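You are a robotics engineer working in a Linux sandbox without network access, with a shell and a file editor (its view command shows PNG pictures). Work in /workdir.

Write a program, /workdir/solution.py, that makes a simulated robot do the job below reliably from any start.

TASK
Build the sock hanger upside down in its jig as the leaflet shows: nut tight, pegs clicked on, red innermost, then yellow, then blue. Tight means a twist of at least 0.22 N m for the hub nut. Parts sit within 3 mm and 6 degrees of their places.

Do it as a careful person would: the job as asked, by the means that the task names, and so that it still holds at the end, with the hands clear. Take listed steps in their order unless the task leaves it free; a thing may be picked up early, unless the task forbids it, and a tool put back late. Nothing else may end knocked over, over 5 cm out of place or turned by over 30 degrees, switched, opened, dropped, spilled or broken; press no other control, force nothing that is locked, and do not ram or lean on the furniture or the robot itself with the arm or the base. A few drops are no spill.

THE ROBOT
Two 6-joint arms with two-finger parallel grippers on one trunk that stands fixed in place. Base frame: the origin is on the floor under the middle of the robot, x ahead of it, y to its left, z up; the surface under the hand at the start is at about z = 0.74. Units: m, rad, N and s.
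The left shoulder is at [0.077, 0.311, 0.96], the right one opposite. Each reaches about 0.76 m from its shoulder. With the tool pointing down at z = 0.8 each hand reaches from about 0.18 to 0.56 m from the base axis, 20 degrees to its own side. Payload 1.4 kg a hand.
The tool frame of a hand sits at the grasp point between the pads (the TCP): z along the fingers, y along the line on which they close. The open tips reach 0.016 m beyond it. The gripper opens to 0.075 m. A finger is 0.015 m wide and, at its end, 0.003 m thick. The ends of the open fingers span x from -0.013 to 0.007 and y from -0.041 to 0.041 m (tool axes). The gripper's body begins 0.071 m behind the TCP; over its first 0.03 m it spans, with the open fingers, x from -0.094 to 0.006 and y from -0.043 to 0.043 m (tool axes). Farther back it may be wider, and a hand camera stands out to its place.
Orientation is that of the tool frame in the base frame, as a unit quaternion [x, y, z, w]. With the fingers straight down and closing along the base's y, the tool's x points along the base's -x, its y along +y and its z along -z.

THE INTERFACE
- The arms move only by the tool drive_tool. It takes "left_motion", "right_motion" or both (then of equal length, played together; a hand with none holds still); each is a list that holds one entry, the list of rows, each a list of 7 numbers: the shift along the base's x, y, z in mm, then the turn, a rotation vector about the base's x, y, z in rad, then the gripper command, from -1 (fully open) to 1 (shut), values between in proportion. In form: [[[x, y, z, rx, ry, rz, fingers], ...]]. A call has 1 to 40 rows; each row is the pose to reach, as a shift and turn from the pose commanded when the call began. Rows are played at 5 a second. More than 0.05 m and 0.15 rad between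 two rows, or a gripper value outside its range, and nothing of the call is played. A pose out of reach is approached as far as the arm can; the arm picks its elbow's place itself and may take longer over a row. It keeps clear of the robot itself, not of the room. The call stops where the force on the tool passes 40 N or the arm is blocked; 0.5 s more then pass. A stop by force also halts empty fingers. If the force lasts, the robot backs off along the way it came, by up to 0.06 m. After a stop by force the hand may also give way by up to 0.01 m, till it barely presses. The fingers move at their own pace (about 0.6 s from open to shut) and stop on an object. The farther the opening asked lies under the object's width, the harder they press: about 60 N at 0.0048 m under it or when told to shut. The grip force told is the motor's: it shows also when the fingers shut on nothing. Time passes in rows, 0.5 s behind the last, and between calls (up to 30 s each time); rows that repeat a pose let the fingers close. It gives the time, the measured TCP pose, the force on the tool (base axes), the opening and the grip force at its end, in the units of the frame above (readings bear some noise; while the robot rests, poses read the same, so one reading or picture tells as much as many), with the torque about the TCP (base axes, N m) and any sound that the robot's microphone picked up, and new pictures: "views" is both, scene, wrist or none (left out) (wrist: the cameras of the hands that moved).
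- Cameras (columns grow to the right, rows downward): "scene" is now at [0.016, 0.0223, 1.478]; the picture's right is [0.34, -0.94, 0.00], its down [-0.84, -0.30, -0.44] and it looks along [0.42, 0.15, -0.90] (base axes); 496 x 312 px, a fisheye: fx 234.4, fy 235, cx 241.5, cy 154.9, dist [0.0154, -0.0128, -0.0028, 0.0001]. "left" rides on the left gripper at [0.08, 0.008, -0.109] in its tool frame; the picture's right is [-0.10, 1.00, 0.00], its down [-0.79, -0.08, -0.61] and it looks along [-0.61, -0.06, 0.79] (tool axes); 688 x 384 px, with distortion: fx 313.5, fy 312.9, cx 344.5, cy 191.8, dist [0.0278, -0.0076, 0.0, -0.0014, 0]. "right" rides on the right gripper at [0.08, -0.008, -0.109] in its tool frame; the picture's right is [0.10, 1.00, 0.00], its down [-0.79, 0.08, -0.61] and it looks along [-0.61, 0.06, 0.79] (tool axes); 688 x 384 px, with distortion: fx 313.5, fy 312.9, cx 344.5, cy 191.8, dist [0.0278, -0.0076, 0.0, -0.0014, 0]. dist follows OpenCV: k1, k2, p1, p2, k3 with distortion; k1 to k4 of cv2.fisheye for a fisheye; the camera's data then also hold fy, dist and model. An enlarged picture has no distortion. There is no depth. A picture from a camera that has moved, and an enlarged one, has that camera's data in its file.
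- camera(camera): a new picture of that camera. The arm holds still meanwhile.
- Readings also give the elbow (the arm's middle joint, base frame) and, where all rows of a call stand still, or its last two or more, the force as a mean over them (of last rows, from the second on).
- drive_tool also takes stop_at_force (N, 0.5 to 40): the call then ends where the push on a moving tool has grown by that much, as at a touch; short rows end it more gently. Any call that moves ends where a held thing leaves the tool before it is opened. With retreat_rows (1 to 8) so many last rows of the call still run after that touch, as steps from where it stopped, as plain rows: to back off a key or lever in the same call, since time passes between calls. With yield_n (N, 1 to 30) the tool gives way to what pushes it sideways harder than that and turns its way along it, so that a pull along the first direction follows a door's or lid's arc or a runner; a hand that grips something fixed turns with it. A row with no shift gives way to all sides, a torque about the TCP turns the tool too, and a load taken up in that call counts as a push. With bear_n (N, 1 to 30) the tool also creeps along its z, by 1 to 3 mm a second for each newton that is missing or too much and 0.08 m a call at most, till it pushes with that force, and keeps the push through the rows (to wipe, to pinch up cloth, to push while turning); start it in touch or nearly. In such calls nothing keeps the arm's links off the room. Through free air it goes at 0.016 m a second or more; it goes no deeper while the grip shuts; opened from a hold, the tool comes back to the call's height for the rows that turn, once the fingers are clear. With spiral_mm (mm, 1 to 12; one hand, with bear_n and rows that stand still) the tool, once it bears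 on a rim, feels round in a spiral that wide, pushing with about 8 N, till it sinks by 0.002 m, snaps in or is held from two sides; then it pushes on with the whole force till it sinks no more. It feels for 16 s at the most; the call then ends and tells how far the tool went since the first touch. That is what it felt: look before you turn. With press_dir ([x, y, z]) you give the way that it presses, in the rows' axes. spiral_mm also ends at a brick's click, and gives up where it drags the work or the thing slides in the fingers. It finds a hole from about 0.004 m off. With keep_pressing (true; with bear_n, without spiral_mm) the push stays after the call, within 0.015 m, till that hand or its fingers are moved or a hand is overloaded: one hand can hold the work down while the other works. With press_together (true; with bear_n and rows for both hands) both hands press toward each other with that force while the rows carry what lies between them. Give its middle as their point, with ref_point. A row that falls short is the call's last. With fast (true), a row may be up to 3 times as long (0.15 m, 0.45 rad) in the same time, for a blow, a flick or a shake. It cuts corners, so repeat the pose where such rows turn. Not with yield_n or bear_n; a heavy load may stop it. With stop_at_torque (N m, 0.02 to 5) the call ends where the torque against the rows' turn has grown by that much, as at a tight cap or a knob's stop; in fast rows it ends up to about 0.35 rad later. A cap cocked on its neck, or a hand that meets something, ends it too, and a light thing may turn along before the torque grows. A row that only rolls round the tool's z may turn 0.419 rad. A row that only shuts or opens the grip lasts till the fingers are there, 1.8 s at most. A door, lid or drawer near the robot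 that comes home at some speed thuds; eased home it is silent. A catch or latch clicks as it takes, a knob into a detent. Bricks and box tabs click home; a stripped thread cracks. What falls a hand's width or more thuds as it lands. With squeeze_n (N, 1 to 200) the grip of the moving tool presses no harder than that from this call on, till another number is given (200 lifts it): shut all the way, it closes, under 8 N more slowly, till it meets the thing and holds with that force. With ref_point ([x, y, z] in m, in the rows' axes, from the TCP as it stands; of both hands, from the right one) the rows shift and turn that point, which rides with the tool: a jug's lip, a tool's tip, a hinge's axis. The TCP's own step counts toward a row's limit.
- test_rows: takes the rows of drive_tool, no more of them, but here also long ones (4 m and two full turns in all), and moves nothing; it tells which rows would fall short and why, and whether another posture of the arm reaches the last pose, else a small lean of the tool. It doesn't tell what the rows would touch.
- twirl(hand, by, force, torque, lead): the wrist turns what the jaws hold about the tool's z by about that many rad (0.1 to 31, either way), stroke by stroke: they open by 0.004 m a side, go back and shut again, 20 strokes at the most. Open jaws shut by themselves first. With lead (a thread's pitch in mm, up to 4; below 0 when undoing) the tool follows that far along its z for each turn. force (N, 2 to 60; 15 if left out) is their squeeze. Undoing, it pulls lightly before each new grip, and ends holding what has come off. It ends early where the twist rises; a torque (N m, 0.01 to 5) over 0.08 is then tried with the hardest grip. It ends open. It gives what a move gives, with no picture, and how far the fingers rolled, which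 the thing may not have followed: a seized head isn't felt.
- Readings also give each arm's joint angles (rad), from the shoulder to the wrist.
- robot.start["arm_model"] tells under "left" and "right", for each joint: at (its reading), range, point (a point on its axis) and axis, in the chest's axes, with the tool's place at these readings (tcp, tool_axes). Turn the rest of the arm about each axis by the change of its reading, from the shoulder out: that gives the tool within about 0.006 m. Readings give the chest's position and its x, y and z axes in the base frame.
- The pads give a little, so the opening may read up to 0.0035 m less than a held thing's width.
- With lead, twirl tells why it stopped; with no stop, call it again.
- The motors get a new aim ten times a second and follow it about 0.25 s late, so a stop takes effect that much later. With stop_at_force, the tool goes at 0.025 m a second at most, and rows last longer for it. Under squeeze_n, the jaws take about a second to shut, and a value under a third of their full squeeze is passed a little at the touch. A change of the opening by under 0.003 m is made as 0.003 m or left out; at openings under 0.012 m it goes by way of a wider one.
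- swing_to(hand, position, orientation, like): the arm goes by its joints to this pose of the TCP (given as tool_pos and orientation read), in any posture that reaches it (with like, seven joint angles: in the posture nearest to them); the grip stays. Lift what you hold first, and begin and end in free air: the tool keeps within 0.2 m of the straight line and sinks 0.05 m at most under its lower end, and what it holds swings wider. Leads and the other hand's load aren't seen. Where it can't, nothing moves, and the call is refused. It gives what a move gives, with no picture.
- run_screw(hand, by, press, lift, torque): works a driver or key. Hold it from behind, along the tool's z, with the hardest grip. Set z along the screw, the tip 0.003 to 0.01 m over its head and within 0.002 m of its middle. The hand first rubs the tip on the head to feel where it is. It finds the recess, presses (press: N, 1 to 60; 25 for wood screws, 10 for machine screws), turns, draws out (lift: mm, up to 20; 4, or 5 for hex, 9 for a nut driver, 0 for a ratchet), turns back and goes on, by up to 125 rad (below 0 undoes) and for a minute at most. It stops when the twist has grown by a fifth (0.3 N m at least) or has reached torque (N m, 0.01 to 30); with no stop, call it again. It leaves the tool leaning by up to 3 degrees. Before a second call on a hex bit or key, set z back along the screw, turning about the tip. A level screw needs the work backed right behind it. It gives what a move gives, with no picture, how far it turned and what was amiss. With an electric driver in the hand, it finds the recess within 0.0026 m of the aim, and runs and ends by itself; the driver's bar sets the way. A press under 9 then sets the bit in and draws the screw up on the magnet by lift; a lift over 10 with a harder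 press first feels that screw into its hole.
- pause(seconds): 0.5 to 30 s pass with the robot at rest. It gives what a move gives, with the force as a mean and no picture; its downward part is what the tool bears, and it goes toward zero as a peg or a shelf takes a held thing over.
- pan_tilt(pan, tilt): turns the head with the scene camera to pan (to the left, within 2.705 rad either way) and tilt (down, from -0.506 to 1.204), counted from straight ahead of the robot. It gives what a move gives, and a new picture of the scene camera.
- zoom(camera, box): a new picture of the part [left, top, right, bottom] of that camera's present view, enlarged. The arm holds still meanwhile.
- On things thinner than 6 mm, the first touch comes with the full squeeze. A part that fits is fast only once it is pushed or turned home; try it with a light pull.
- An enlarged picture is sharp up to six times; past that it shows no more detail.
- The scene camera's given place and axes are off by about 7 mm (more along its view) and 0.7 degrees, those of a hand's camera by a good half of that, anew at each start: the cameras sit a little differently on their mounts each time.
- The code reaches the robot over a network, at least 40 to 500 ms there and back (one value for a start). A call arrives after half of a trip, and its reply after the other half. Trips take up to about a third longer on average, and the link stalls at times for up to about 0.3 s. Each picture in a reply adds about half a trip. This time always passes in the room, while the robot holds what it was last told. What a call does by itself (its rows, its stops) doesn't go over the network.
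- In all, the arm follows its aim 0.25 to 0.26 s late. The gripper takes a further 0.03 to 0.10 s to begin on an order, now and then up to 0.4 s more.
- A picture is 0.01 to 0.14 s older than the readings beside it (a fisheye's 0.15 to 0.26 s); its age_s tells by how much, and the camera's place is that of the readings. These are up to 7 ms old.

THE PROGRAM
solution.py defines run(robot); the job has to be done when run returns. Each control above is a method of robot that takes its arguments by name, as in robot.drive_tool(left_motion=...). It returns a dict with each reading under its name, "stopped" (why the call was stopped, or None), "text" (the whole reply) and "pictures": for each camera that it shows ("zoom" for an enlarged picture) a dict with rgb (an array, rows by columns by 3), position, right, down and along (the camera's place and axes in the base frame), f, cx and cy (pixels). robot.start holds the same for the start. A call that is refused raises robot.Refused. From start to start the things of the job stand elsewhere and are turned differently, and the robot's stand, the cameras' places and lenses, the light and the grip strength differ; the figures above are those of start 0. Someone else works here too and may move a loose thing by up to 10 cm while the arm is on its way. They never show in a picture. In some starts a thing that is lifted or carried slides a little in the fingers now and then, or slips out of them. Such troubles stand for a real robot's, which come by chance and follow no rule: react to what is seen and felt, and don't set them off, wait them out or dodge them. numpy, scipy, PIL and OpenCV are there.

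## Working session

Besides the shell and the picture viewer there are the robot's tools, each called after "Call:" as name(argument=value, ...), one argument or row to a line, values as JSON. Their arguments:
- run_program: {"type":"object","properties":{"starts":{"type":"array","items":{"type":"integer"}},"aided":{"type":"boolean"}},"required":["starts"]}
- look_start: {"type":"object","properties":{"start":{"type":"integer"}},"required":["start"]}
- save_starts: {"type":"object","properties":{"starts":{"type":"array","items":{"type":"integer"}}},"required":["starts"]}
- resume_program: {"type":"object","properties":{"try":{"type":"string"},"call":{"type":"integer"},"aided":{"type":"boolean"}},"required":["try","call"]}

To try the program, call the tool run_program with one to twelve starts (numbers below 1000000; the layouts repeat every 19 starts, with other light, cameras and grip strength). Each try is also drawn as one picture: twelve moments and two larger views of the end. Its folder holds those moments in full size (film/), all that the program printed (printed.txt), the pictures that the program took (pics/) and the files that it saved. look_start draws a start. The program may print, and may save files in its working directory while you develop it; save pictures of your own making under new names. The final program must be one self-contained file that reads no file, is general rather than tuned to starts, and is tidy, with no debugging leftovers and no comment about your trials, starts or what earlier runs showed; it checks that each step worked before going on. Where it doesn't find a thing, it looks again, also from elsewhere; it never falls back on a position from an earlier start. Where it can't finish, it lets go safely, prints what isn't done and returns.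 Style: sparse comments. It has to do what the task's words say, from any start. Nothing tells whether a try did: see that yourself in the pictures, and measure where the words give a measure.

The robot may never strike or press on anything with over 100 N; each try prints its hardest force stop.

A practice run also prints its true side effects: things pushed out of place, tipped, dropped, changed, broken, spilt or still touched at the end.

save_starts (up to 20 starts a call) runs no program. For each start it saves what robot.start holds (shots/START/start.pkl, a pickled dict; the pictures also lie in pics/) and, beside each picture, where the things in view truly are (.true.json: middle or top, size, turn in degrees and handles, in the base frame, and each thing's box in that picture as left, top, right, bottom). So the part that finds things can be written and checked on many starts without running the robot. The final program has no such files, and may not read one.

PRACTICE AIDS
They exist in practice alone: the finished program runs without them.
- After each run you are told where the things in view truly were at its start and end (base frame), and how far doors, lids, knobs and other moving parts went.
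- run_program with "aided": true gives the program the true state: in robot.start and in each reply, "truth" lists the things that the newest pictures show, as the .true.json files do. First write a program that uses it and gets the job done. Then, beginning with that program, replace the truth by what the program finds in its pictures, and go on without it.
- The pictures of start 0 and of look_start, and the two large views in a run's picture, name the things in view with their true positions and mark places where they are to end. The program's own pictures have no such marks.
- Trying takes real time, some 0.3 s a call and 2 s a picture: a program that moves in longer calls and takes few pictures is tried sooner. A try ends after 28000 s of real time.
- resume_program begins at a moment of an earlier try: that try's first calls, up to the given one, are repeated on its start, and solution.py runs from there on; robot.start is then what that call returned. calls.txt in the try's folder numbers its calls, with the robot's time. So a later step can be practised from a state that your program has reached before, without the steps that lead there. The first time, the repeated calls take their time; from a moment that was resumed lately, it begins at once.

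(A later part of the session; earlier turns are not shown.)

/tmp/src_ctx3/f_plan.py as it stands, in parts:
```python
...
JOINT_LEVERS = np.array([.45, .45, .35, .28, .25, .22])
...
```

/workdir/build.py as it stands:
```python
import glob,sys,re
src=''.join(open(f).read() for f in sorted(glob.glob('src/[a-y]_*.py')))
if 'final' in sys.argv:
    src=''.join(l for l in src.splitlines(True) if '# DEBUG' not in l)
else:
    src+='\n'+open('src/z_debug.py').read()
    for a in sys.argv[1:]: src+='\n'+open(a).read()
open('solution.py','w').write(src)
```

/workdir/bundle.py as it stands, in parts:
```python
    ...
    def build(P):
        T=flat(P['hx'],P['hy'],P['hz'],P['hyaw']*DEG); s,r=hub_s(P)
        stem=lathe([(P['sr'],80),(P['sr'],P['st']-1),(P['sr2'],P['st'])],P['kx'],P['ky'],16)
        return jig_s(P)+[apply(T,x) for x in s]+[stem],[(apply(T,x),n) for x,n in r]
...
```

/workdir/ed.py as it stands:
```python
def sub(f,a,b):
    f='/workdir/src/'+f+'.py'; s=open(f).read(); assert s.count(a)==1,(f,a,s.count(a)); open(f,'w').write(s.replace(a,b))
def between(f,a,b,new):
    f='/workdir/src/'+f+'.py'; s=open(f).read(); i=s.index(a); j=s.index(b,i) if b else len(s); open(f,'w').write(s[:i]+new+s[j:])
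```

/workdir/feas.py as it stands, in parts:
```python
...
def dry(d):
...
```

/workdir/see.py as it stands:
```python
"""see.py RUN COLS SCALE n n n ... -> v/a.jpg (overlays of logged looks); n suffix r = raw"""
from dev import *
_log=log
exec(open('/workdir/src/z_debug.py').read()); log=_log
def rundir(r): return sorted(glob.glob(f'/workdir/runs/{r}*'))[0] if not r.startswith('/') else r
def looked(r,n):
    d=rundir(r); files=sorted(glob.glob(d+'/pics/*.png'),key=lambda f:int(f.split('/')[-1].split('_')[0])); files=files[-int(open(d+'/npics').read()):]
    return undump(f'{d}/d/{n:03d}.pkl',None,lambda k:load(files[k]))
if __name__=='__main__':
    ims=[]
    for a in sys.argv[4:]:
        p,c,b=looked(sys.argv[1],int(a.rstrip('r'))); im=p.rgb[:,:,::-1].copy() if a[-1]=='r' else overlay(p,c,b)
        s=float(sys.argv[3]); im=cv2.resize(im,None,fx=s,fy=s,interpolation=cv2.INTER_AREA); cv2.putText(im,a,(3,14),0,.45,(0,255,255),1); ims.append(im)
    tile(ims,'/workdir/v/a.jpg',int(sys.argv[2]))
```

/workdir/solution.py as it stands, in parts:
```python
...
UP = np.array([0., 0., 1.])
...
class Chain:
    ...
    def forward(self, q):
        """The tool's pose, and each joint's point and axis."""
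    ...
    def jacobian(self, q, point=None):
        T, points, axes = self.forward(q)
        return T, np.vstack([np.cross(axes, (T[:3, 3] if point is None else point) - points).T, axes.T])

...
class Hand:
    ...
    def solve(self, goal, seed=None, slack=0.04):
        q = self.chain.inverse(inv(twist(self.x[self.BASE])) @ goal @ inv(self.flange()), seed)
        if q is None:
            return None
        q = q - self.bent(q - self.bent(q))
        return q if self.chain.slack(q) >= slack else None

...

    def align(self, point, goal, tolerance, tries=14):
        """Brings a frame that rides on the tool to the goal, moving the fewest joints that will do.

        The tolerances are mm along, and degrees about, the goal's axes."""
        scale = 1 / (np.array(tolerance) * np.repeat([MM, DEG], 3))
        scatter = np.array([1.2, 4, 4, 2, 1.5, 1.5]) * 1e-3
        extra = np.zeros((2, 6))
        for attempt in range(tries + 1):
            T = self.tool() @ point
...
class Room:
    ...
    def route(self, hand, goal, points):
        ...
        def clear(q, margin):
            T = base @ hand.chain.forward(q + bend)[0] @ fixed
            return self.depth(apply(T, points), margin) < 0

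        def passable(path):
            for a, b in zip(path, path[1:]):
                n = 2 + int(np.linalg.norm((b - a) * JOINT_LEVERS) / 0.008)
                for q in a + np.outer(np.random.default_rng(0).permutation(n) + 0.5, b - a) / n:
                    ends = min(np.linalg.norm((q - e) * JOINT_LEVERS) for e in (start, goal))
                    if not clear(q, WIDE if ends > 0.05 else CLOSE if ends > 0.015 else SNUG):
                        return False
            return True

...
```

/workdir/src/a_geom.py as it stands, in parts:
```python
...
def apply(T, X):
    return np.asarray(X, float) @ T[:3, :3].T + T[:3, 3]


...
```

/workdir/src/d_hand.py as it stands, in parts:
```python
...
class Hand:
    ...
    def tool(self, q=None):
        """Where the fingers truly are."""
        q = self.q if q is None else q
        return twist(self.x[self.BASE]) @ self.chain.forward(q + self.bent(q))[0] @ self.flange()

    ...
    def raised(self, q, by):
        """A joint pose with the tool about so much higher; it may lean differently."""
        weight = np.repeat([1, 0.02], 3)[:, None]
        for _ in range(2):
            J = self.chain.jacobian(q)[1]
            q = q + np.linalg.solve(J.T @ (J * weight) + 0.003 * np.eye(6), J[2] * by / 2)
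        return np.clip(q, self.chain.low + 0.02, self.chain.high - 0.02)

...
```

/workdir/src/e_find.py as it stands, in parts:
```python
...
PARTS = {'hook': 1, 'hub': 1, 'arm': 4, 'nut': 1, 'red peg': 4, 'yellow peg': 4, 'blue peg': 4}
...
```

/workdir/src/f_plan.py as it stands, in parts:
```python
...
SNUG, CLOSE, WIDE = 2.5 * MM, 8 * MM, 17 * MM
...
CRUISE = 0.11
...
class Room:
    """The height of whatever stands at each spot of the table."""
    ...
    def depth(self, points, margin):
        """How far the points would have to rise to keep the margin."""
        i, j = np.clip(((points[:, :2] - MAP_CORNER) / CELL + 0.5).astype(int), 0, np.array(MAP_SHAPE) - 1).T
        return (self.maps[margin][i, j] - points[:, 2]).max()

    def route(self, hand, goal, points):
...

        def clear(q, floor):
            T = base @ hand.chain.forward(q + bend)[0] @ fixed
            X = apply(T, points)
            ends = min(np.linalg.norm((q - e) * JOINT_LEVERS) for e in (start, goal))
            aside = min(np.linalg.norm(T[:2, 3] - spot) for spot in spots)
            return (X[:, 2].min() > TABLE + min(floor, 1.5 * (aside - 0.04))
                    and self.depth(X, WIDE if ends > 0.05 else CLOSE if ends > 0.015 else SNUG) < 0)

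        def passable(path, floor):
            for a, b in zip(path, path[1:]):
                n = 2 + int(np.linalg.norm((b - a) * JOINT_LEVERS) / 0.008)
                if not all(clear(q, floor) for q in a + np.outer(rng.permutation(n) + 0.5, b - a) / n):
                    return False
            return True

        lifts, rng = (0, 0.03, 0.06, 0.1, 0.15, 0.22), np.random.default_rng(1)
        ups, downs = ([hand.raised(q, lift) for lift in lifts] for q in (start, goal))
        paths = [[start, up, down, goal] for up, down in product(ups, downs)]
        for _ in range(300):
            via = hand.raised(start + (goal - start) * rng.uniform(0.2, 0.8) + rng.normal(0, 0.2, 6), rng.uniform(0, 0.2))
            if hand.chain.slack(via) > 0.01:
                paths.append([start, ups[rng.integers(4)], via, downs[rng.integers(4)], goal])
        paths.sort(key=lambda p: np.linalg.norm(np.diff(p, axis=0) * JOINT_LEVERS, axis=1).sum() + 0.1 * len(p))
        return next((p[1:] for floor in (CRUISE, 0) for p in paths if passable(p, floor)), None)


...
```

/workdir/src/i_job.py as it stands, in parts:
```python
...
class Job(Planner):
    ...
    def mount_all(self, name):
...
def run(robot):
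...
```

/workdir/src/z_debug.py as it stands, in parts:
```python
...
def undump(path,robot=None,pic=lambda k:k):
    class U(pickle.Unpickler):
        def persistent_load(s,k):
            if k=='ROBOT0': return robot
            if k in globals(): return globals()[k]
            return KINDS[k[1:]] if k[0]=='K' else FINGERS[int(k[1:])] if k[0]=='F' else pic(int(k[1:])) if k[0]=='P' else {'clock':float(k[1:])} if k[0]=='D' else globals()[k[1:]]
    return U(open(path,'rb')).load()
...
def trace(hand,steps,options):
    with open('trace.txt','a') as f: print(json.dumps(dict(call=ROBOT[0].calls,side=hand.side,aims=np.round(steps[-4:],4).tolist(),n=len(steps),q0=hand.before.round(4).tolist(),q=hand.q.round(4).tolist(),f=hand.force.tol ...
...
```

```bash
        log('  stroke', round((yaw - now) / DEG), 'opening', hand.opening, mmdeg(untwist(inv(flat(*nut.T[:3, 3], now)) @ hand.tool() @ inv(nut.grasp.T))))  # DEBUG
        hand.relax()
        hand.set_grip(nut.grasp.opening, squeeze_n=200)
        hand.follow(self.arc(hand, nut, (now, to)), 0.04)

    def tighten(self, hand, nut, yaw, span):
        """Turns on in small steps with the hardest grip, till the wrist's give shows the twist."""
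        hand.align(np.eye(4), flat(*nut.T[:3, 3], yaw) @ nut.grasp.T, (1, 1, 1.2, 1.5, 1.5, 5), 4)
        hand.set_grip(0)
        path = self.arc(hand, nut, (yaw, yaw - span))
        for before, q in zip(path, path[1:]):
            lead = hand.leading(np.where(np.abs(q - before) > 0.004, q - before, 0))
            hand.play([q + lead] * 2)
            torque = STIFFNESS[5] * abs(q[5] - hand.q[5])
            log('  twist', round(torque, 2), hand.reply[hand.side + '_wrist_torque'], hand.opening)  # DEBUG
            if torque > NUT_TWIST:
                return True
        return False

    def screw_down(self, hand, nut, yaw, span):
        nut.T = self.on_stem(min(nut.T[2, 3], TOP_LEVEL + 8 * MM), 0)
        last = np.inf
        for stroke in range(int(70 / span)):
            drop = min(PITCH * span / (2 * np.pi), nut.T[2, 3] - TOP_LEVEL)
            hand.set_grip(0, squeeze_n=14)
            stopped = hand.follow(self.arc(hand, nut, (yaw, yaw - span), drop), 0.033, push=-2.5 * UP, stop_at_torque=0.1)
            nut.T[2, 3] -= drop
            self.come_round(hand, nut, yaw, span, yaw)
            if stopped or stroke % 3 == 0:
                body = Body(NUT, nut.T, spread(1, 1, 3, 2, 2, 1))
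                self.look(hand, [body], [nut], nut.T[:3, 3])
                if body.match < 0.4 or lean_of(body.T) > 5 * DEG:
                    self.rise(hand, 0.035)
                    raise Lost('the nut did not stay on the stem')
                z = body.T[2, 3]
                log('  nut z', round((z - TOP_LEVEL) / MM, 2), truth(nut))  # DEBUG
                nut.T = flat(*body.T[:2, 3], max(z, TOP_LEVEL), 0)
                if z < TOP_LEVEL + 1.2 * MM and (stopped or z > last - 0.4 * MM):
                    tight = self.tighten(hand, nut, yaw, min(span, 0.9))
                    if tight:
                        hand.relax()
                        hand.set_grip(nut.grasp.opening)
                        return
                    self.come_round(hand, nut, yaw, span, yaw)
                last = z
        raise Trouble('the nut does not get tight')

    # ------------------------------------------------------------ the whole of it

    def recover(self, trouble):
        if self.active and self.active.held:
            self.put_aside(self.active)
        if isinstance(trouble, Lost):
            self.survey_again()

    def mount_all(self, name):
        places, trouble = self.places(name), None
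        places = [p for p in places if all(np.linalg.norm(t.T[:2, 3] - p[1][0]()[:2, 3]) > 0.01 for t in self.named(name, True))]  # DEBUG
        for _ in range(len(places) + 10):
            if not places:
                return
            try:
                if trouble:
                    self.recover(trouble)
                self.mount(name, places)
                trouble = None
            except Trouble as new:
                trouble = new
                log('TROUBLE', type(new).__name__, new)  # DEBUG
            save(self, self.robot.calls)  # DEBUG
        if places:
            raise trouble or Trouble(f'a {name} could not be brought to its place')

    def stand_clear(self):
        for _ in range(3):
            try:
                self.recover(None)
                return self.use(None)
            except (Trouble, self.robot.Refused) as trouble:
                print(f'While clearing the hands: {trouble}.')


def run(robot):
    robot = Counted(robot)  # DEBUG
    job = Job(robot)
    try:
        job.prepare()
        save(job, robot.calls)  # DEBUG
        for name in PARTS:
            job.mount_all(name)
        print('The sock hanger is built.')
    except (Trouble, robot.Refused) as trouble:
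        left = [f'{n - len(job.named(name, True))} x {name}' for name, n in PARTS.items() if len(job.named(name, True)) < n]
        print(f'Stopped because {trouble}. Not fitted: {", ".join(left)}.')
    job.stand_clear()
    last_look(job)  # DEBUG
E
sed -i 's/^from itertools import product/from collections import Counter, namedtuple\nfrom functools import partial\nfrom itertools import product/' src/a_geom.py
cat >> src/z_debug.py <<'E'
def show_survey(survey,things):
    im=overlay(survey.view,survey.camera,[Body(t.model,t.T) for t in things])
    cv2.imwrite(f'survey_{ROBOT[0].calls}.jpg',im)
def last_look(job):
    job.robot.pan_tilt(pan=0.0,tilt=1.05)
    p=Picture(job.robot.camera(camera='scene')['pictures']['scene']); u,v=p.project(apply(inv(p.told),job.jig.T[:3,3]+.11*UP))[0].astype(int).tolist()
    cv2.imwrite('end.jpg',job.robot.zoom(camera='scene',box=[u-65,v-60,u+65,v+60])['pictures']['zoom']['rgb'][:,:,::-1])
    save(job,'end')
E
python3 - <<'E'
import sys; sys.path.insert(0,'/workdir')
import os; os.chdir('/workdir')
s=open('dev.py').read()
s=s.replace("c=Cell(R);","c=Job(R);").replace("h.q=h.parked()","h.q=PARKED.copy(); h.aim=h.q.copy()")
open('dev.py','w').write(s)
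E
cat > feas.py <<'E'
"""Dry run of the planner with an ideal robot (no vision)."""
from dev import *
import dev,traceback
np.set_printoptions(precision=1)
V='-v' in sys.argv
def dry(d):
    c,_=offline(d); out=[]; rows=[0]
    def lg(*a):
        if V: print(*a)
        if a[0]=='MOUNT': out.append(f"{a[1][0]}:{a[2][0]}{a[-1]}")
        if a[0] in('DETOUR','TROUBLE'): out.append('<'+' '.join(map(str,a))+'>')
    dev.log=lg; dev.truth=lambda *a:''; dev.save=lambda *a:0; c.robot.calls=0; c.robot.Refused=KeyError
    def play(s,aims,**o):
        rows[0]+=len(aims)+4; s.before=s.q; s.aim=aims[-1]; s.q=np.clip(aims[-1],s.chain.low,s.chain.high)
        s.opening=(1-s.grip)/2*FULL_OPEN if s.grip<1 else s.w; s.reply={'text':'snap'}
    Hand.play=play; Hand.pressing=lambda s,*a:np.zeros(6)
    for h in c.hands: h.lead[:]=0
    def look(hand,subjects,movers,close=None,rough=False):
        for b in subjects: b.match,b.seen,b.post=1,100,b.cov*.1
    c.look=look; c.find_loose=lambda *a:0; c.survey_again=lambda:c.use(None)
    pick=c.pick
    def pk(h,t,g): h.w=g.width; pick(h,t,g)
    c.pick=pk
    def sd(hand,nut,yaw,span):
        nut.T=c.on_stem(TOP_LEVEL,0); c.arc(hand,nut,(yaw,yaw-span)); out.append(f'span{span/DEG:.0f}')
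    c.screw_down=sd
    return c,out,rows
if __name__=='__main__':
  print({k:len(GRASPS[m]) for k,m in dict(hook=HOOK,hub=HUB,nut=NUT,arm=ARM,peg=PEG).items()})
  for d in sys.argv[1:]:
    if d=='-v': continue
    t0=time.time(); c,out,rows=dry(d)
    try:
        for n in PARTS: c.mount_all(n)
    except Trouble as e: out.append('FAILED '+str(e))
    print(d[9:],' '.join(out)[:700],'sim',rows[0]//5,'cpu',round(time.time()-t0),flush=True)
E
ls runs/*/survey.pkl | wc -l; timeout 500 python3 feas.py runs/015_start11 runs/014_start8
```

```text
15
{'hook': 418, 'hub': 17, 'nut': 16, 'arm': 125, 'peg': 34}
start11 h:l45 h:r30 a:r0 a:r15 a:l8 a:l15 n:l15 span180 r:l23 r:r23 r:r0 r:r15 y:r0 y:r15 y:l23 y:l8 b:l30 b:l7 b:r23 b:r0 sim 591 cpu 45
start8 h:l45 h:r23 a:r30 a:l23 a:l15 <DETOUR arm right 3.7 [ 414.  -446.8  740. ] lean 0.0 19> a:r15 n:r38 span135 r:r30 r:r23 r:l23 r:l15 y:l23 y:l8 y:r38 y:r7 b:r38 b:r7 b:l30 b:l8 sim 625 cpu 58
```

```bash
cd /workdir
ls -d runs/*/survey.pkl | xargs -n1 dirname | grep -v -E "start11$|start8$" | xargs -P2 -n1 timeout 280 python3 feas.py 2>&1 | grep -v "^{"
```

```text
start15 h:r68 h:r30 a:r15 a:r15 a:l45 <DETOUR arm left 1.5 [263.3 248.7 740. ] lean 0.0 56> a:r23 n:r8 span180 r:r30 r:r15 r:l52 r:l30 y:l23 y:r60 y:r38 y:r30 b:r45 b:r8 b:l23 <DETOUR blue peg left 5.0 [422.1 244.6 740. ] lean 0.0 14> b:l45 sim 649 cpu 71
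start20 h:l45 h:r15 a:r8 a:r15 a:l22 a:l30 n:r15 <TROUBLE Trouble no clear way was found> <TROUBLE Trouble no clear way was found> <TROUBLE Trouble no clear way was found> <TROUBLE Trouble no clear way was found> <TROUBLE Trouble no clear way was found> <TROUBLE Trouble no clear way was found> <TROUBLE Trouble no clear way was found> <TROUBLE Trouble no clear way was found> <TROUBLE Trouble no clear way was found> <TROUBLE Trouble no clear way was found> <TROUBLE Trouble no clear way was found> FAILED no clear way was found sim 235 cpu 72
start1 h:l45 h:r15 a:r15 a:r15 a:l38 a:l15 n:r38 span135 r:r23 r:r23 r:l38 r:l23 y:l30 y:l23 y:r30 y:r23 b:r38 b:r22 b:l30 b:l15 sim 597 cpu 48
start2 h:l38 <TROUBLE Trouble no clear way was found> h:l38 h:r8 a:r0 a:r15 a:l8 a:l8 n:r8 span180 r:r15 r:r15 r:l23 r:l15 y:l15 y:l0 y:r15 y:r0 b:r15 b:r23 b:l23 b:l0 sim 625 cpu 49
start3 h:l38 h:r23 a:r45 a:r30 a:l0 a:l30 n:r30 span135 r:r23 r:r23 r:l23 r:l23 y:l30 y:l23 y:r30 y:r23 b:r30 b:r23 b:l30 b:l23 sim 601 cpu 51
start4 h:l45 h:r23 a:r38 a:r30 a:l23 a:l15 n:r30 span135 r:r23 r:r30 r:l0 r:l23 y:l23 y:l8 y:r30 y:r23 b:r38 b:r23 b:l30 b:l8 sim 596 cpu 54
start10 h:l45 h:r8 a:r7 a:r15 a:l8 a:l8 n:r8 span180 r:r0 r:r15 r:l15 r:l0 y:l23 y:l8 y:r0 y:r15 b:r15 b:r22 b:l23 b:l8 sim 599 cpu 45
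start0 h:l52 h:r30 a:r8 a:r23 a:l38 a:l15 n:r8 span180 r:r15 r:r23 r:l30 r:l30 y:l30 y:r30 y:r15 y:r8 b:r30 b:r23 b:l38 b:l0 sim 606 cpu 50
start6 h:l38 h:r8 a:r7 a:r15 a:l8 a:l15 n:l8 span180 r:l15 r:l23 r:r15 r:r15 y:r15 y:r8 y:l23 y:l8 b:l23 b:l8 b:r15 b:r0 sim 590 cpu 44
start5 h:l45 h:l30 a:l38 a:r15 a:r8 <DETOUR arm left 1.4 [251.5  86.6 740. ] lean 0.0 21> a:r0 n:r8 span180 r:r23 r:r15 r:r8 r:l30 y:l30 y:l8 y:r15 y:r8 b:r23 b:r8 b:l30 b:l8 sim 619 cpu 60
start7 h:l52 h:r0 a:r23 a:r15 a:l15 <DETOUR arm left 1.5 [329.6 326.3 740. ] lean 0.0 28> a:l30 n:r8 span180 r:r15 r:r15 r:l30 r:l23 y:l8 y:l23 y:r8 y:r15 b:r23 b:r23 b:l23 b:l15 sim 619 cpu 61
start9 h:l60 h:l15 a:l15 a:l15 a:r30 a:r15 n:r30 span135 r:r23 r:r23 r:l23 r:l23 y:l23 y:l8 y:r30 y:r0 b:r30 b:r22 b:l30 b:l8 sim 589 cpu 48
start12 h:l38 h:r8 a:r0 a:r15 a:l15 a:l0 n:r8 span180 r:r15 r:r0 r:l15 r:l0 y:l15 y:l0 y:r15 y:r0 b:r15 b:r7 b:l15 b:l0 sim 607 cpu 44
```

```bash
cd /workdir; cat > /tmp/dbg.py <<'E'
import sys; sys.path.insert(0,'/workdir')
from feas import *
for d in sys.argv[1:]:
    c,out,rows=dry(d)
    r0=Room.route
    def route(s,h,g,p):
        r=r0(s,h,g,p)
        if r is None:
            print(d,h.side,h.held and h.held.name,traceback.extract_stack()[-3].name)
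            for q in (h.q,g):
                print(h.tool(q)[:3,3]*1000,h.tool(q)[:3,2],q)
                for l in (0,.03,.06,.1,.15,.22):
                    u=h.raised(q,l); X=apply(h.tool(u),p); print('  ',l,round(np.linalg.norm((u-q)*JOINT_LEVERS),3),h.tool(u)[:3,3]*1000,[round(s.depth(X,m)*1000) for m in (SNUG,CLOSE,WIDE)])
            raise SystemError
        return r
    Room.route=route
    try:
        for n in PARTS: c.mount_all(n)
    except SystemError: pass
    Room.route=r0
E
python3 /tmp/dbg.py runs/011_start20 runs/013_start2
```

```text
runs/011_start20 right nut carry
[ 289.  -132.7  793.2] [ 0.3 -0.  -1. ] [0.6 0.3 2.3 0.3 1.7 0.6]
   0 0.0 [ 289.  -132.7  793.2] [-25, -8, 31]
   0.03 0.051 [ 288.6 -133.1  820.9] [-52, -36, 59]
   0.06 0.101 [ 286.9 -134.5  848.8] [-81, -55, -17]
   0.1 0.166 [ 282.6 -137.8  886. ] [-98, -68, -52]
   0.15 0.243 [ 273.7 -144.6  932.3] [-117, -110, -96]
   0.22 0.344 [ 254.7 -158.8  995.3] [-175, -168, -154]
[453.6 -18.9 914.2] [-0.1  0.2 -1. ] [ 0.6  0.9  0.7  1.5  1.3 -1.5]
   0 0.0 [453.6 -18.9 914.2] [-39, -32, -18]
   0.03 0.025 [454.7 -17.9 942.8] [-68, -60, -46]
   0.06 0.047 [460.7 -13.5 972.3] [-97, -89, -73]
   0.1 0.077 [ 466.3   -9.2 1012.9] [-135, -126, -110]
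   0.15 0.116 [ 469.3   -6.7 1065.2] [-182, -174, -160]
   0.22 0.171 [ 464.9   -9.3 1139.9] [-254, -246, -232]
runs/013_start2 left hook carry
[208.7 139.  795.1] [-0.2 -0.7 -0.7] [ 0.4  0.1  2.6  0.3  0.8 -1.1]
   0 0.0 [208.7 139.  795.1] [-30, -23, -9]
   0.03 0.065 [208.  137.9 821.3] [-56, -49, -31]
   0.06 0.128 [205.7 137.5 847.9] [-83, -76, -60]
   0.1 0.209 [199.8 138.2 883.5] [-119, -112, 30]
   0.15 0.303 [187.6 141.2 928.2] [-39, -29, -14]
   0.22 0.421 [161.9 149.4 988.7] [-93, -86, -72]
[373.2 -57.8 930.1] [-0.3 -0.5 -0.8] [0.6 0.8 1.2 1.1 0.9 1.6]
   0 0.0 [373.2 -57.8 930.1] [-21, -12, 2]
   0.03 0.029 [372.  -57.4 959.1] [-50, -41, -26]
   0.06 0.057 [369.8 -56.3 988. ] [-78, -70, -52]
   0.1 0.095 [ 365.4  -54.  1026.2] [-116, -108, -90]
   0.15 0.143 [ 357.3  -49.5 1073.3] [-163, -155, -136]
   0.22 0.207 [ 343.6  -41.7 1138. ] [-228, -219, -202]
```

```bash
cd /workdir; python3 - <<'E'
from ed import *
between('d_hand','        weight = np.repeat([1, 0.02], 3)[:, None]','    def align(','''        goal, weight = self.chain.forward(q)[0][:3, 3] + by * UP, np.repeat([1, 0.02], 3)[:, None]
        for part in (0.5, 1, 1):
            T, J = self.chain.jacobian(q)
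            q = q + part * np.linalg.solve(J.T @ (J * weight) + 0.003 * np.eye(6), J[:3].T @ (goal - T[:3, 3]))
            q = np.clip(q, self.chain.low + 0.02, self.chain.high - 0.02)
        return q

''')
sub('f_plan','def clear(q, floor):','def clear(q, floor, near):')
sub('f_plan','WIDE if ends > 0.05 else CLOSE if ends > 0.015 else SNUG','WIDE if ends > 3.5 * near else CLOSE if ends > near else SNUG')
sub('f_plan','def passable(path, floor):','def passable(path, *care):')
sub('f_plan','clear(q, floor) for','clear(q, *care) for')
sub('f_plan','''        return next((p[1:] for floor in (CRUISE, 0) for p in paths if passable(p, floor)), None)''',
'''        cares = (CRUISE, 0.015), (CRUISE, 0.04), (0, 0.04), (0, 0.1)
        return next((p[1:] for care in cares for p in paths if passable(p, *care)), None)''')
E
echo runs/011_start20 runs/013_start2 | xargs -P2 -n1 timeout 280 python3 feas.py 2>&1 | grep -v "^{"; python3 build.py; python3 -m pyflakes solution.py 2>&1 | head
```

```text
start2 h:l38 h:r8 a:r0 a:r15 a:l8 a:l8 n:r8 span180 r:r15 r:r15 r:l23 r:l15 y:l15 y:l0 y:r15 y:r0 b:r15 b:r23 b:l23 b:l0 sim 601 cpu 46
start20 h:l45 h:r15 a:r8 a:r15 a:l22 a:l30 n:r15 span165 r:r23 r:r23 r:l23 r:l23 y:l30 y:l23 y:r23 y:r23 b:r30 b:r22 b:l30 b:l15 sim 598 cpu 50
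python3.13: No module named pyflakes
```

Call:
run_program(
  starts=[13,14,16],
  aided=true,
)

```text
start 13: the program ran to its end; ended at 471 s after 235 calls; force stops 0; side effects: none; picture: runs/027_start13/film.png
truly, at the start (base frame, m): hanger hook middle [0.329, 0.06, 0.751], turned -4.0 degrees; hanger hub middle [0.323, -0.387, 0.747], turned -173.0 degrees; hanger arm middle [0.493, 0.255, 0.75], turned -19.0 degrees; hanger arm middle [0.214, -0.291, 0.75], turned -130.0 degrees; hanger arm middle [0.316, 0.278, 0.75], turned -141.0 degrees; hanger arm middle [0.358, -0.494, 0.75], turned -14.0 degrees; hanger peg middle [0.478, 0.174, 0.791], turned -2.0 degrees; hanger peg middle [0.374, -0.259, 0.791], turned -27.0 degrees; hanger peg middle [0.354, -0.2, 0.791], turned -27.0 degrees; hanger peg middle [0.474, 0.086, 0.791], turned -2.0 degrees; hanger peg middle [0.314, -0.278, 0.791], turned -27.0 degrees; hanger peg middle [0.431, 0.132, 0.791], turned -2.0 degrees; hanger peg middle [0.355, -0.299, 0.791], turned -27.0 degrees; hanger peg middle [0.429, 0.088, 0.791], turned -2.0 degrees; hanger peg middle [0.394, -0.22, 0.791], turned -27.0 degrees; hanger peg middle [0.334, -0.239, 0.791], turned -27.0 degrees
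truly, at the end (base frame, m): hanger hook middle [0.379, -0.094, 0.803], turned -51.0 degrees; hanger hub middle [0.379, -0.094, 0.83], turned -50.0 degrees; hanger arm middle [0.436, -0.164, 0.837], turned -52.0 degrees; hanger arm middle [0.214, -0.291, 0.75], turned -130.0 degrees; hanger arm middle [0.322, -0.024, 0.837], turned 129.0 degrees; hanger arm middle [0.449, -0.037, 0.837], turned 39.0 degrees; hub nut middle [0.218, -0.535, 0.75], turned -175.0 degrees; hanger peg middle [0.478, 0.174, 0.791], turned -2.0 degrees; hanger peg middle [0.374, -0.259, 0.791], turned -27.0 degrees; hanger peg middle [0.354, -0.2, 0.791], turned -27.0 degrees; hanger peg middle [0.474, 0.086, 0.791], turned -2.0 degrees; hanger peg middle [0.314, -0.278, 0.791], turned -27.0 degrees; hanger peg middle [0.431, 0.132, 0.791], turned -2.0 degrees; hanger peg middle [0.355, -0.299, 0.791], turned -27.0 degrees; hanger peg middle [0.429, 0.088, 0.791], turned -2.0 degrees; hanger peg middle [0.394, -0.22, 0.791], turned -27.0 degrees
Stopped because the arm lies where it cannot be taken. Not fitted: 1 x arm, 1 x nut, 4 x red peg, 4 x yellow peg, 4 x blue peg.

start 14: the program ran to its end; ended at 1402 s after 759 calls; force stops 0; side effects: none; picture: runs/027_start14/film.png
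truly, at the start (base frame, m): hanger hook middle [0.343, 0.16, 0.751], turned 14.0 degrees; hanger hub middle [0.324, -0.206, 0.747], turned -15.0 degrees; hanger arm middle [0.349, 0.323, 0.75], turned -12.0 degrees; hanger arm middle [0.271, -0.014, 0.75], turned 104.0 degrees; hanger arm middle [0.333, 0.54, 0.75], turned 13.0 degrees; hanger arm middle [0.545, -0.452, 0.75], turned -174.0 degrees; hub nut middle [0.391, -0.419, 0.75], turned 102.0 degrees; hanger peg middle [0.463, 0.256, 0.791], turned 27.0 degrees; hanger peg middle [0.518, -0.205, 0.791], turned 20.0 degrees; hanger peg middle [0.461, -0.179, 0.791], turned 20.0 degrees; hanger peg middle [0.502, 0.177, 0.791], turned 27.0 degrees; hanger peg middle [0.491, -0.262, 0.791], turned 20.0 degrees; hanger peg middle [0.442, 0.196, 0.791], turned 27.0 degrees; hanger peg middle [0.533, -0.247, 0.791], turned 20.0 degrees; hanger peg middle [0.462, 0.157, 0.791], turned 27.0 degrees; hanger peg middle [0.504, -0.164, 0.791], turned 20.0 degrees
truly, at the end (base frame, m): hanger hub middle [0.43, -0.003, 0.83], turned 46.0 degrees; hanger arm middle [0.491, 0.063, 0.837], turned 48.0 degrees; hanger arm middle [0.364, 0.058, 0.837], turned 138.0 degrees; hanger arm middle [0.497, -0.063, 0.837], turned -41.0 degrees; hanger arm middle [0.37, -0.069, 0.837], turned -132.0 degrees; hub nut middle [0.431, -0.003, 0.849], turned -32.0 degrees; hanger peg middle [0.401, -0.095, 0.752], turned 148.0 degrees; hanger peg middle [0.517, -0.206, 0.791], turned 19.0 degrees; hanger peg middle [0.46, -0.179, 0.791], turned 19.0 degrees; hanger peg middle [0.478, 0.049, 0.876], turned 49.0 degrees; hanger peg middle [0.489, -0.262, 0.791], turned 19.0 degrees; hanger peg middle [0.442, 0.196, 0.791], turned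 27.0 degrees; hanger peg middle [0.482, -0.05, 0.876], turned 139.0 degrees; hanger peg middle [0.461, 0.157, 0.791], turned 27.0 degrees; hanger peg middle [0.503, -0.164, 0.791], turned 19.0 degrees; hanger peg middle [0.379, 0.045, 0.876], turned 138.0 degrees
Stopped because no red peg was found. Not fitted: 1 x red peg, 4 x yellow peg, 4 x blue peg.

start 16: the program ran to its end; ended at 1954 s after 1009 calls; force stops 0; side effects: none; picture: runs/027_start16/film.png
truly, at the start (base frame, m): hanger hook middle [0.262, 0.139, 0.751], turned -41.0 degrees; hanger hub middle [0.253, -0.094, 0.747], turned 6.0 degrees; hanger arm middle [0.519, 0.13, 0.75], turned -69.0 degrees; hanger arm middle [0.236, -0.49, 0.75], turned -119.0 degrees; hanger arm middle [0.416, 0.295, 0.75], turned 138.0 degrees; hanger arm middle [0.382, -0.508, 0.75], turned -140.0 degrees; hub nut middle [0.23, -0.339, 0.75], turned 98.0 degrees; hanger peg middle [0.424, 0.195, 0.791], turned 3.0 degrees; hanger peg middle [0.384, -0.286, 0.791], turned 14.0 degrees; hanger peg middle [0.329, -0.254, 0.791], turned 14.0 degrees; hanger peg middle [0.428, 0.107, 0.791], turned 3.0 degrees; hanger peg middle [0.35, -0.34, 0.791], turned 14.0 degrees; hanger peg middle [0.381, 0.149, 0.791], turned 3.0 degrees; hanger peg middle [0.394, -0.329, 0.791], turned 14.0 degrees; hanger peg middle [0.383, 0.105, 0.791], turned 3.0 degrees; hanger peg middle [0.373, -0.244, 0.791], turned 14.0 degrees
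truly, at the end (base frame, m): hanger hook middle [0.382, -0.089, 0.803], turned 129.0 degrees; hanger hub middle [0.382, -0.089, 0.83], turned 38.0 degrees; hanger arm middle [0.441, -0.157, 0.837], turned -49.0 degrees; hanger arm middle [0.451, -0.031, 0.837], turned 40.0 degrees; hanger arm middle [0.324, -0.021, 0.837], turned 131.0 degrees; hanger arm middle [0.315, -0.147, 0.837], turned -139.0 degrees; hub nut middle [0.382, -0.089, 0.849], turned -80.0 degrees; hanger peg middle [0.329, -0.134, 0.876], turned 42.0 degrees; hanger peg middle [0.457, -0.177, 0.876], turned 131.0 degrees; hanger peg middle [0.262, -0.194, 0.876], turned -138.0 degrees; hanger peg middle [0.436, -0.044, 0.876], turned 40.0 degrees; hanger peg middle [0.296, -0.164, 0.876], turned 41.0 degrees; hanger peg middle [0.505, 0.014, 0.876], turned 41.0 degrees; hanger peg middle [0.428, -0.143, 0.876], turned 131.0 degrees; hanger peg middle [0.308, -0.002, 0.876], turned 131.0 degrees; hanger peg middle [0.487, -0.211, 0.876], turned -49.0 degrees
The sock hanger is built.
```

```bash
cd /workdir; for d in runs/027*; do echo == $d; grep -E "TROUBLE|MISSED|DETOUR|RIVAL|slid|SAVED end|heard|STOP" $d/log.txt | grep -v "heard: snap" | cut -c1-160 | head -30; done
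```

```text
== runs/027_start13
[57/19] TROUBLE Trouble the hook does not sit right
[181/59] TROUBLE Lost the arm lies where it cannot be taken
[187/59] TROUBLE Lost the arm lies where it cannot be taken
[192/59] TROUBLE Lost the arm lies where it cannot be taken
[197/59] TROUBLE Lost the arm lies where it cannot be taken
[202/59] TROUBLE Lost the arm lies where it cannot be taken
[207/59] TROUBLE Lost the arm lies where it cannot be taken
[212/59] TROUBLE Lost the arm lies where it cannot be taken
[217/59] TROUBLE Lost the arm lies where it cannot be taken
[222/59] TROUBLE Lost the arm lies where it cannot be taken
[227/59] TROUBLE Lost the arm lies where it cannot be taken
[232/59] TROUBLE Lost the arm lies where it cannot be taken
[235/59] SAVED end call 235 sim 469.7 real 668 cpu 58
== runs/027_start14
[60/20] TROUBLE Trouble the hook does not sit right
[172/55] STOP stopped in row 6 (left hand): the held thing left the tool; the commanded pose is now the measured one []
[173/55] TROUBLE Lost the arm slipped out of the fingers
[238/73] TROUBLE Lost the nut is not where it was
[352/90] STOP stopped in row 30 (right hand): the torque grew by the amount asked; the commanded pose is now the measured one []
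[491/118]   MISSED
[512/122]   MISSED
[530/124]   MISSED
[547/126]   MISSED
[563/128]   MISSED
[580/130]   MISSED
[597/132]   MISSED
[613/134]   MISSED
[629/136]   MISSED
[648/138]   MISSED
[679/142]   MISSED
[702/144]     TEXT drive_tool ['heard: thud']
[705/146] TROUBLE Lost the red peg did not stay in its place
[711/146] TROUBLE Lost no red peg was found
[716/146] TROUBLE Lost no red peg was found
[721/146] TROUBLE Lost no red peg was found
[726/146] TROUBLE Lost no red peg was found
[731/146] TROUBLE Lost no red peg was found
[736/146] TROUBLE Lost no red peg was found
[741/146] TROUBLE Lost no red peg was found
[746/146] TROUBLE Lost no red peg was found
[751/146] TROUBLE Lost no red peg was found
[756/146] TROUBLE Lost no red peg was found
[759/146] SAVED end call 759 sim 1401.9 real 3594 cpu 99
== runs/027_start16
[165/51]   MISSED
[309/80] STOP stopped in row 13 (right hand): the torque grew by the amount asked; the commanded pose is now the measured one []
[401/99]   MISSED
[410/103]   MISSED
[426/105]   MISSED
[466/111]   MISSED
[482/113]   MISSED
[498/115]   MISSED
[515/117]   MISSED
[554/121]   MISSED
[571/123]   MISSED
[615/132]   MISSED
[635/136]   MISSED
[653/138]   MISSED
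[690/144]   MISSED
[905/187]   MISSED
[927/191]   MISSED
[934/193]   MISSED
[941/195]   MISSED
[1009/204] SAVED end call 1009 sim 1953.4 real 5477 cpu 90
```

```bash
cd /workdir; grep -h "PLACED hook" runs/027*/log.txt | cut -c1-140; awk -F'[][/]' '$2>=466 && $2<=531' runs/027_start14/log.txt | cut -c1-170; awk -F'[][/]' '$2>=531 && $2<=705' runs/027_start14/log.txt | grep -E "sunk|pressed|PLACED|heard" | cut -c1-120
```

```text
[57/19]   PLACED hook [-1.3  -0.21  2.29 -0.16  0.1   0.08] 0.78 182 TRUE [0.377, -0.094, 0.803] yaw -51.0 tilt 0 mine [383.1 -93.7 805.2]
[78/26]   PLACED hook [ 0.64 -0.83  1.54  0.1   0.16  0.17] 0.66 232 TRUE [0.379, -0.095, 0.803] yaw -51.0 tilt 0 mine [383.8 -95.5 804.4]
[60/20]   PLACED hook [-0.34  0.45  2.43  0.01  0.1  -0.27] 0.8 177 TRUE [0.431, -0.002, 0.803] yaw -42.0 tilt 0 mine [426.7  -0.8 805.3]
[82/27]   PLACED hook [ 0.47 -0.92  1.05  0.19  0.08 -0.07] 0.62 224 TRUE [0.432, -0.003, 0.803] yaw -42.0 tilt 0 mine [426.4  -2.3 804. ]
[64/20]   PLACED hook [ 1.02 -0.04  1.51  0.16 -0.1   0.5 ] 0.79 227 TRUE [0.382, -0.09, 0.803] yaw 131.0 tilt 0 mine [382.  -89.3 804.4]
[467/114]   look [-0.83 -0.06  0.18 -0.05 -0.1   0.3 ] 0.63/465 0.71/1337 0.78/366 1 [-1.24 -0.13 -0.07  0.57 -0.16  0.95]
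[467/116]     held [ 0.08  0.1   0.42 -0.34  0.06  0.21] sd [0.06 0.3  0.37 0.26 0.11 0.31]
[477/116]   aim [-3.1  -1.38 -0.98  0.09 -0.53 -0.92] -> [ 0.01  1.2  -0.35  1.59 -0.78  0.79] 10
[479/116]   look [ 0.99  0.12 -0.06 -0.02  0.05 -0.08] 0.75/439 0.70/1424 0.79/368 0 [-0.05  0.05 -0.05  0.41 -0.01  0.11]
[479/118]     held [ 0.07  0.13  0.18 -0.09 -0.04  0.13] sd [0.06 0.29 0.36 0.25 0.11 0.29]
[489/118]   aim [ 1.1   1.11  0.06  1.48 -0.77  0.91] -> [-0.18 -0.32 -1.17  1.36 -0.85  0.03] 10
[490/118]   sunk [-0.41 -1.89  8.    1.63 -0.8  -0.16] [-3.3  5.4 -1. ]
[491/118]   pressed 7 [ 0.73 -1.93  7.59 -0.27 -0.39  0.05] [ 5.1 -7.1 10.6]
[491/118]   MISSED
[495/118]   look [-0.5   0.39 -0.32 -0.11 -0.06  0.03] 0.80/475 0.69/1284 0.79/327 0 [-0.13  0.15 -0.04  0.33 -0.02  0.12]
[495/120]     held [ 0.04  0.14  0.15 -0.05 -0.06  0.04] sd [0.06 0.3  0.39 0.29 0.13 0.3 ]
[498/120]   aim [-0.02  4.4  22.21 -0.81 -0.39 -0.08] -> [ 0.35 -0.14  2.12  0.61 -0.66  0.65] 2
[500/120]   look [ 0.59  0.1   0.13 -0.06  0.15 -0.05] 0.75/477 0.70/1382 0.79/361 0 [-0.01  0.05 -0.05  0.18 -0.01 -0.  ]
[500/122]     held [-0.04  0.1   0.07  0.09  0.06  0.07] sd [0.06 0.29 0.37 0.26 0.11 0.3 ]
[510/122]   aim [ 1.26 -0.4   4.45  0.63 -0.6   0.86] -> [-0.32 -2.67 -2.04  1.01 -0.65  0.41] 10
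[511/122]   sunk [-0.75 -4.48  8.49  1.09 -0.66  0.28] [-6.6  8.  -1.1]
[512/122]   pressed 7 [ 0.44 -4.54  7.88 -0.69 -0.26 -0.08] [ 4.5 -6.6  9.7]
[512/122]   MISSED
[516/122]   aim [-0.83 -1.29  7.81 -0.65 -0.43 -0.05] -> [ 0.09 -0.29  1.03  0.78 -0.82  0.38] 2
[518/122]   look [ 0.59  0.85 -0.14 -0.29  0.04 -0.05] 0.64/487 0.58/1353 0.79/359 2 [-0.04 -0.04 -0.05  0.09 -0.01  0.02]
[518/124]     held [ 0.05  0.05  0.02  0.05 -0.03  0.05] sd [0.06 0.29 0.37 0.25 0.11 0.3 ]
[528/124]   aim [ 0.64 -1.22  4.7   0.53 -0.78  0.46] -> [ 0.1   1.1   1.03  1.38 -0.84  0.53] 10
[529/124]   sunk [ 0.51 -2.01  8.6   1.91 -0.98  0.37] [-3.5  4.8  1.4]
[530/124]   pressed 7 [ 1.88 -1.95  7.83 -0.5  -0.48 -0.14] [ 2.6 -1.9  9. ]
[530/124]   MISSED
[546/126]   sunk [ 0.79 -1.55  8.42  1.95 -1.13  0.51] [-8.3  9.3 -0.8]
[547/126]   pressed 7 [ 2.17 -1.85  7.99 -0.26 -0.68 -0.1 ] [ 5.2 -7.5 12. ]
[562/128]   sunk [-0.9  -3.44  8.43  1.14 -0.65  0.18] [-5.7  8.  -0.8]
[563/128]   pressed 7 [ 0.34 -3.4   7.87 -0.53 -0.2  -0.13] [ 5.3 -7.9 11. ]
[579/130]   sunk [-1.87 -5.2   8.48  1.75 -0.32  0.22] [-2.2  3.9  1.4]
[580/130]   pressed 7 [-1.5  -4.84  7.84 -0.86 -0.05  0.11] [ 6.5 -6.8 11.2]
[596/132]   sunk [-1.08 -3.6   8.57  1.98 -0.65  0.19] [-8.8 10.6 -1.5]
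[597/132]   pressed 7 [ 0.39 -3.51  7.82 -0.61 -0.17 -0.01] [ 5.9 -7.2 10.5]
[612/134]   sunk [ 0.92 -4.09  8.54  1.79 -0.9  -0.02] [-5.9  7.3  0.2]
[613/134]   pressed 7 [ 0.26 -3.87  8.03 -0.65 -0.35 -0.03] [ 6.1 -6.9 11.5]
[628/136]   sunk [ 1.18 -4.56  8.59  1.42 -0.89  0.03] [-2.1  2.6  1.8]
[629/136]   pressed 7 [ 0.53 -4.18  7.95 -0.52 -0.46  0.05] [ 6.8 -7.1  9.9]
[647/138]   sunk [-1.32 -5.44  8.29  1.44 -0.1  -0.38] [-7.8  9.7 -1.6]
[648/138]   pressed 7 [-1.63 -5.42  7.73 -0.93  0.23  0.45] [ 4.5 -4.6  9.9]
[678/142]   sunk [-2.63 -2.17  8.46  2.28 -0.44 -0.01] [-7.9 11.7 -1.9]
[679/142]   pressed 7 [-0.71 -2.41  7.84 -0.18 -0.15  0.02] [ 5.8 -8.  11.2]
[695/144]   sunk [-1.66 -7.45  8.24  1.65 -0.79  0.18] [-7.6  9.2 -1.8]
[696/144]   pressed 7 [-0.41 -7.2  -0.46 -0.58 -0.14 -0.02] [ 7.7 -9.   8.9]
[697/144]   pressed 14 [-1.27 -6.25 -2.5  -0.79 -0.14 -0.03] [ 1.5 -1.6 12.5]
[698/144]   pressed 21 [-1.93 -4.   -4.03 -0.42 -0.01 -0.11] [ 3.7 -4.  19.2]
[699/144]   pressed 27 [-1.21 -1.57 -6.41  0.09 -0.17 -0.12] [ 1.9 -1.6 22.4]
[700/144]   pressed 33 [ -1.04  -0.15 -11.61   0.56  -0.19  -0.06] [ 0.6 -1.4 26.5]
[702/144]     TEXT drive_tool ['heard: thud']
[705/146]   PLACED red peg [-0.25 -1.19  2.5  -1.6   2.37  0.06] 0.17 420 TRUE [0.482, -0.05, 0.876] yaw 139.0 tilt 0 mi
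```

```bash
cd /workdir; cat > tr.py <<'E'
"""tr.py RUN a b: joint-level trace (mrad)"""
import json,sys,glob,numpy as np
np.set_printoptions(precision=1,suppress=True,linewidth=200,formatter={'float':lambda x:'%5.1f'%x})
d=glob.glob('/workdir/runs/'+sys.argv[1]+'*')[0]
for t in map(json.loads,open(d+'/trace.txt')):
    if int(sys.argv[2])<=t['call']<=int(sys.argv[3]):
        A=np.array(t['aims']); q0=np.array(t['q0']); q=np.array(t['q'])
        print(t['call'],t['by'][:5],'push',(A[-2]-q0)*1e3,'moved',(q-q0)*1e3,'lag',(A[-2]-q)*1e3)
E
python3 tr.py 027_start14 501 511; python3 - <<'E'
from see import *
np.set_printoptions(precision=1)
for r in ('13','14','16'):
    fs=sorted(glob.glob(f'runs/027_start{r}/state_[0-9]*.pkl'),key=lambda f:int(f.split('_')[-1][:-4]))
    for f in (fs[0],fs[len(fs)//3],fs[-1]):
        j=undump(f)
        print(f[5:],*[np.round(h.lead*1000).astype(int).ravel() for h in j.hands],*[h.x[h.PLAY]*1000 for h in j.hands])
E
```

```text
501 align push [ -1.7  30.5  -2.5  -2.2 -30.9 -35.2] moved [  0.6  24.7 -20.5   9.1  -5.9 -10.4] lag [ -2.3   5.8  18.0 -11.3 -25.0 -24.8]
502 align push [ -1.7 -53.5  64.5 -52.2 -25.3  -2.2] moved [  1.0  -9.2  25.5 -16.4  -0.1   1.0] lag [ -2.7 -44.3  39.0 -35.8 -25.2  -3.2]
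503 align push [ -1.8 -33.1  -2.5  22.9  -1.4  22.4] moved [ -0.6  -0.6 -12.0  21.3   0.0  12.3] lag [ -1.2 -32.5   9.5   1.6  -1.4  10.1]
504 align push [ -1.8 -29.2  -2.5 -33.0  -1.4 -29.8] moved [  0.5  -0.1 -13.6  -0.1   1.1  -1.4] lag [ -2.3 -29.1  11.1 -32.9  -2.5 -28.4]
505 align push [ -1.7 -51.8  66.5 -61.8  -1.4 -31.5] moved [  0.4  -1.1  29.4 -21.1   0.0  -5.3] lag [ -2.1 -50.7  37.1 -40.7  -1.4 -26.2]
506 align push [ -1.8 -41.2  -2.4  -2.1  -1.4 -29.3] moved [ -0.5  -0.4 -14.2   7.3   0.2  -5.8] lag [ -1.3 -40.8  11.8  -9.4  -1.6 -23.5]
507 align push [ -1.8 -37.4  -2.5  20.2  -1.4  22.6] moved [ -0.3  -0.4  -3.3  18.3  -1.3  13.9] lag [ -1.5 -37.0   0.8   1.9  -0.1   8.7]
508 align push [ -1.8   0.7  -2.4 -41.2  -1.4 -34.3] moved [  0.7   0.8  -5.4  -4.5   1.4  -9.4] lag [ -2.5  -0.1   3.0 -36.7  -2.8 -24.9]
509 align push [ -1.8   0.7  -2.5 -34.9  -1.4 -26.2] moved [  0.0  -0.4 -19.1   0.2   0.6  -0.7] lag [ -1.8   1.1  16.6 -35.1  -2.0 -25.5]
510 align push [ -1.8 -58.4  77.4 -67.0  -1.4  -2.1] moved [  0.0  -0.6  36.0 -25.3   0.1   0.4] lag [ -1.8 -57.8  41.4 -41.7  -1.5  -2.5]
511 sink push [ -1.8  33.7  -2.4  -2.1  -1.3  -2.1] moved [ -0.4  11.6 -13.1   3.6  -2.2   0.1] lag [ -1.4  22.1  10.7  -5.7   0.9  -2.2]
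027_start13/state_34.pkl [  8  25  14  16  16  16  -9 -24 -21 -15 -16 -18] [  8  23  15  16  16  16  -9 -22 -20 -16 -17 -18] [ 0.6 -0.1  0.4  1.7  0.7  1.7] [ 1.9 -0.2  0.8  2.8  1.2  1.5]
027_start13/state_158.pkl [  9  24  16  15  18  18 -10 -22 -21 -20 -17 -17] [  9  22  15  17  16  18 -10 -23 -22 -19 -17 -18] [-0.2  1.2  0.4  0.6  0.9 -0.2] [1.5 0.2 0.3 0.8 0.1 0.2]
027_start13/state_232.pkl [  9  23  14  16  18  18 -10 -24 -21 -19 -16 -17] [  9  22  15  17  16  18 -10 -23 -22 -19 -17 -18] [-0.   0.9  0.1 -0.1  0.7 -0.3] [1.5 0.2 0.3 0.8 0.1 0.2]
027_start14/state_34.pkl [  8  24  15  17  17  16  -7 -24 -21 -18 -16 -16] [  9  24  14  16  16  17  -9 -24 -19 -15 -16 -16] [1.2 2.4 0.9 2.2 1.  1.5] [1.  2.3 1.  1.9 1.1 1.7]
027_start14/state_233.pkl [  8  20  15  18  19  18  -8 -21 -21 -24 -18 -19] [  9  24  12  18  17  18 -10 -26 -18 -17 -16 -19] [0.5 0.6 0.5 0.3 1.4 0.4] [0.4 0.5 0.4 0.4 0.3 0.1]
027_start14/state_756.pkl [  5  22  12  16  17  18  -9 -19 -17 -22 -20 -22] [  8  25  13  18  16  18 -12 -25 -16 -20 -15 -22] [0.6 0.3 0.  0.2 1.  0.4] [ 0.7  0.5 -0.1  0.   0.5  0.2]
027_start16/state_34.pkl [  7  23  16  15  16  16  -8 -25 -19 -17 -17 -17] [  7  23  16  16  16  16  -7 -22 -22 -16 -16 -18] [1.3 0.2 0.6 1.9 1.9 1.5] [ 1.1 -0.2  0.6  2.8  1.   1.8]
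027_start16/state_203.pkl [  8  25  16  17  17  19  -9 -26 -21 -22 -17 -16] [  7  22  17  16  18  18  -8 -24 -22 -17 -16 -19] [1.5 0.2 0.5 0.7 0.4 0.1] [ 0.5 -0.   0.6  0.2  0.3  0.2]
027_start16/state_1005.pkl [  2  26  14   8  13  14 -13 -23 -11 -17 -21 -22] [  7  17  13  13  19  21  -9 -21 -25 -16 -18 -27] [ 1.   0.2 -0.2  0.1  0.3  0.2] [ 0.5  0.2  0.4  0.1 -0.   0.6]
```

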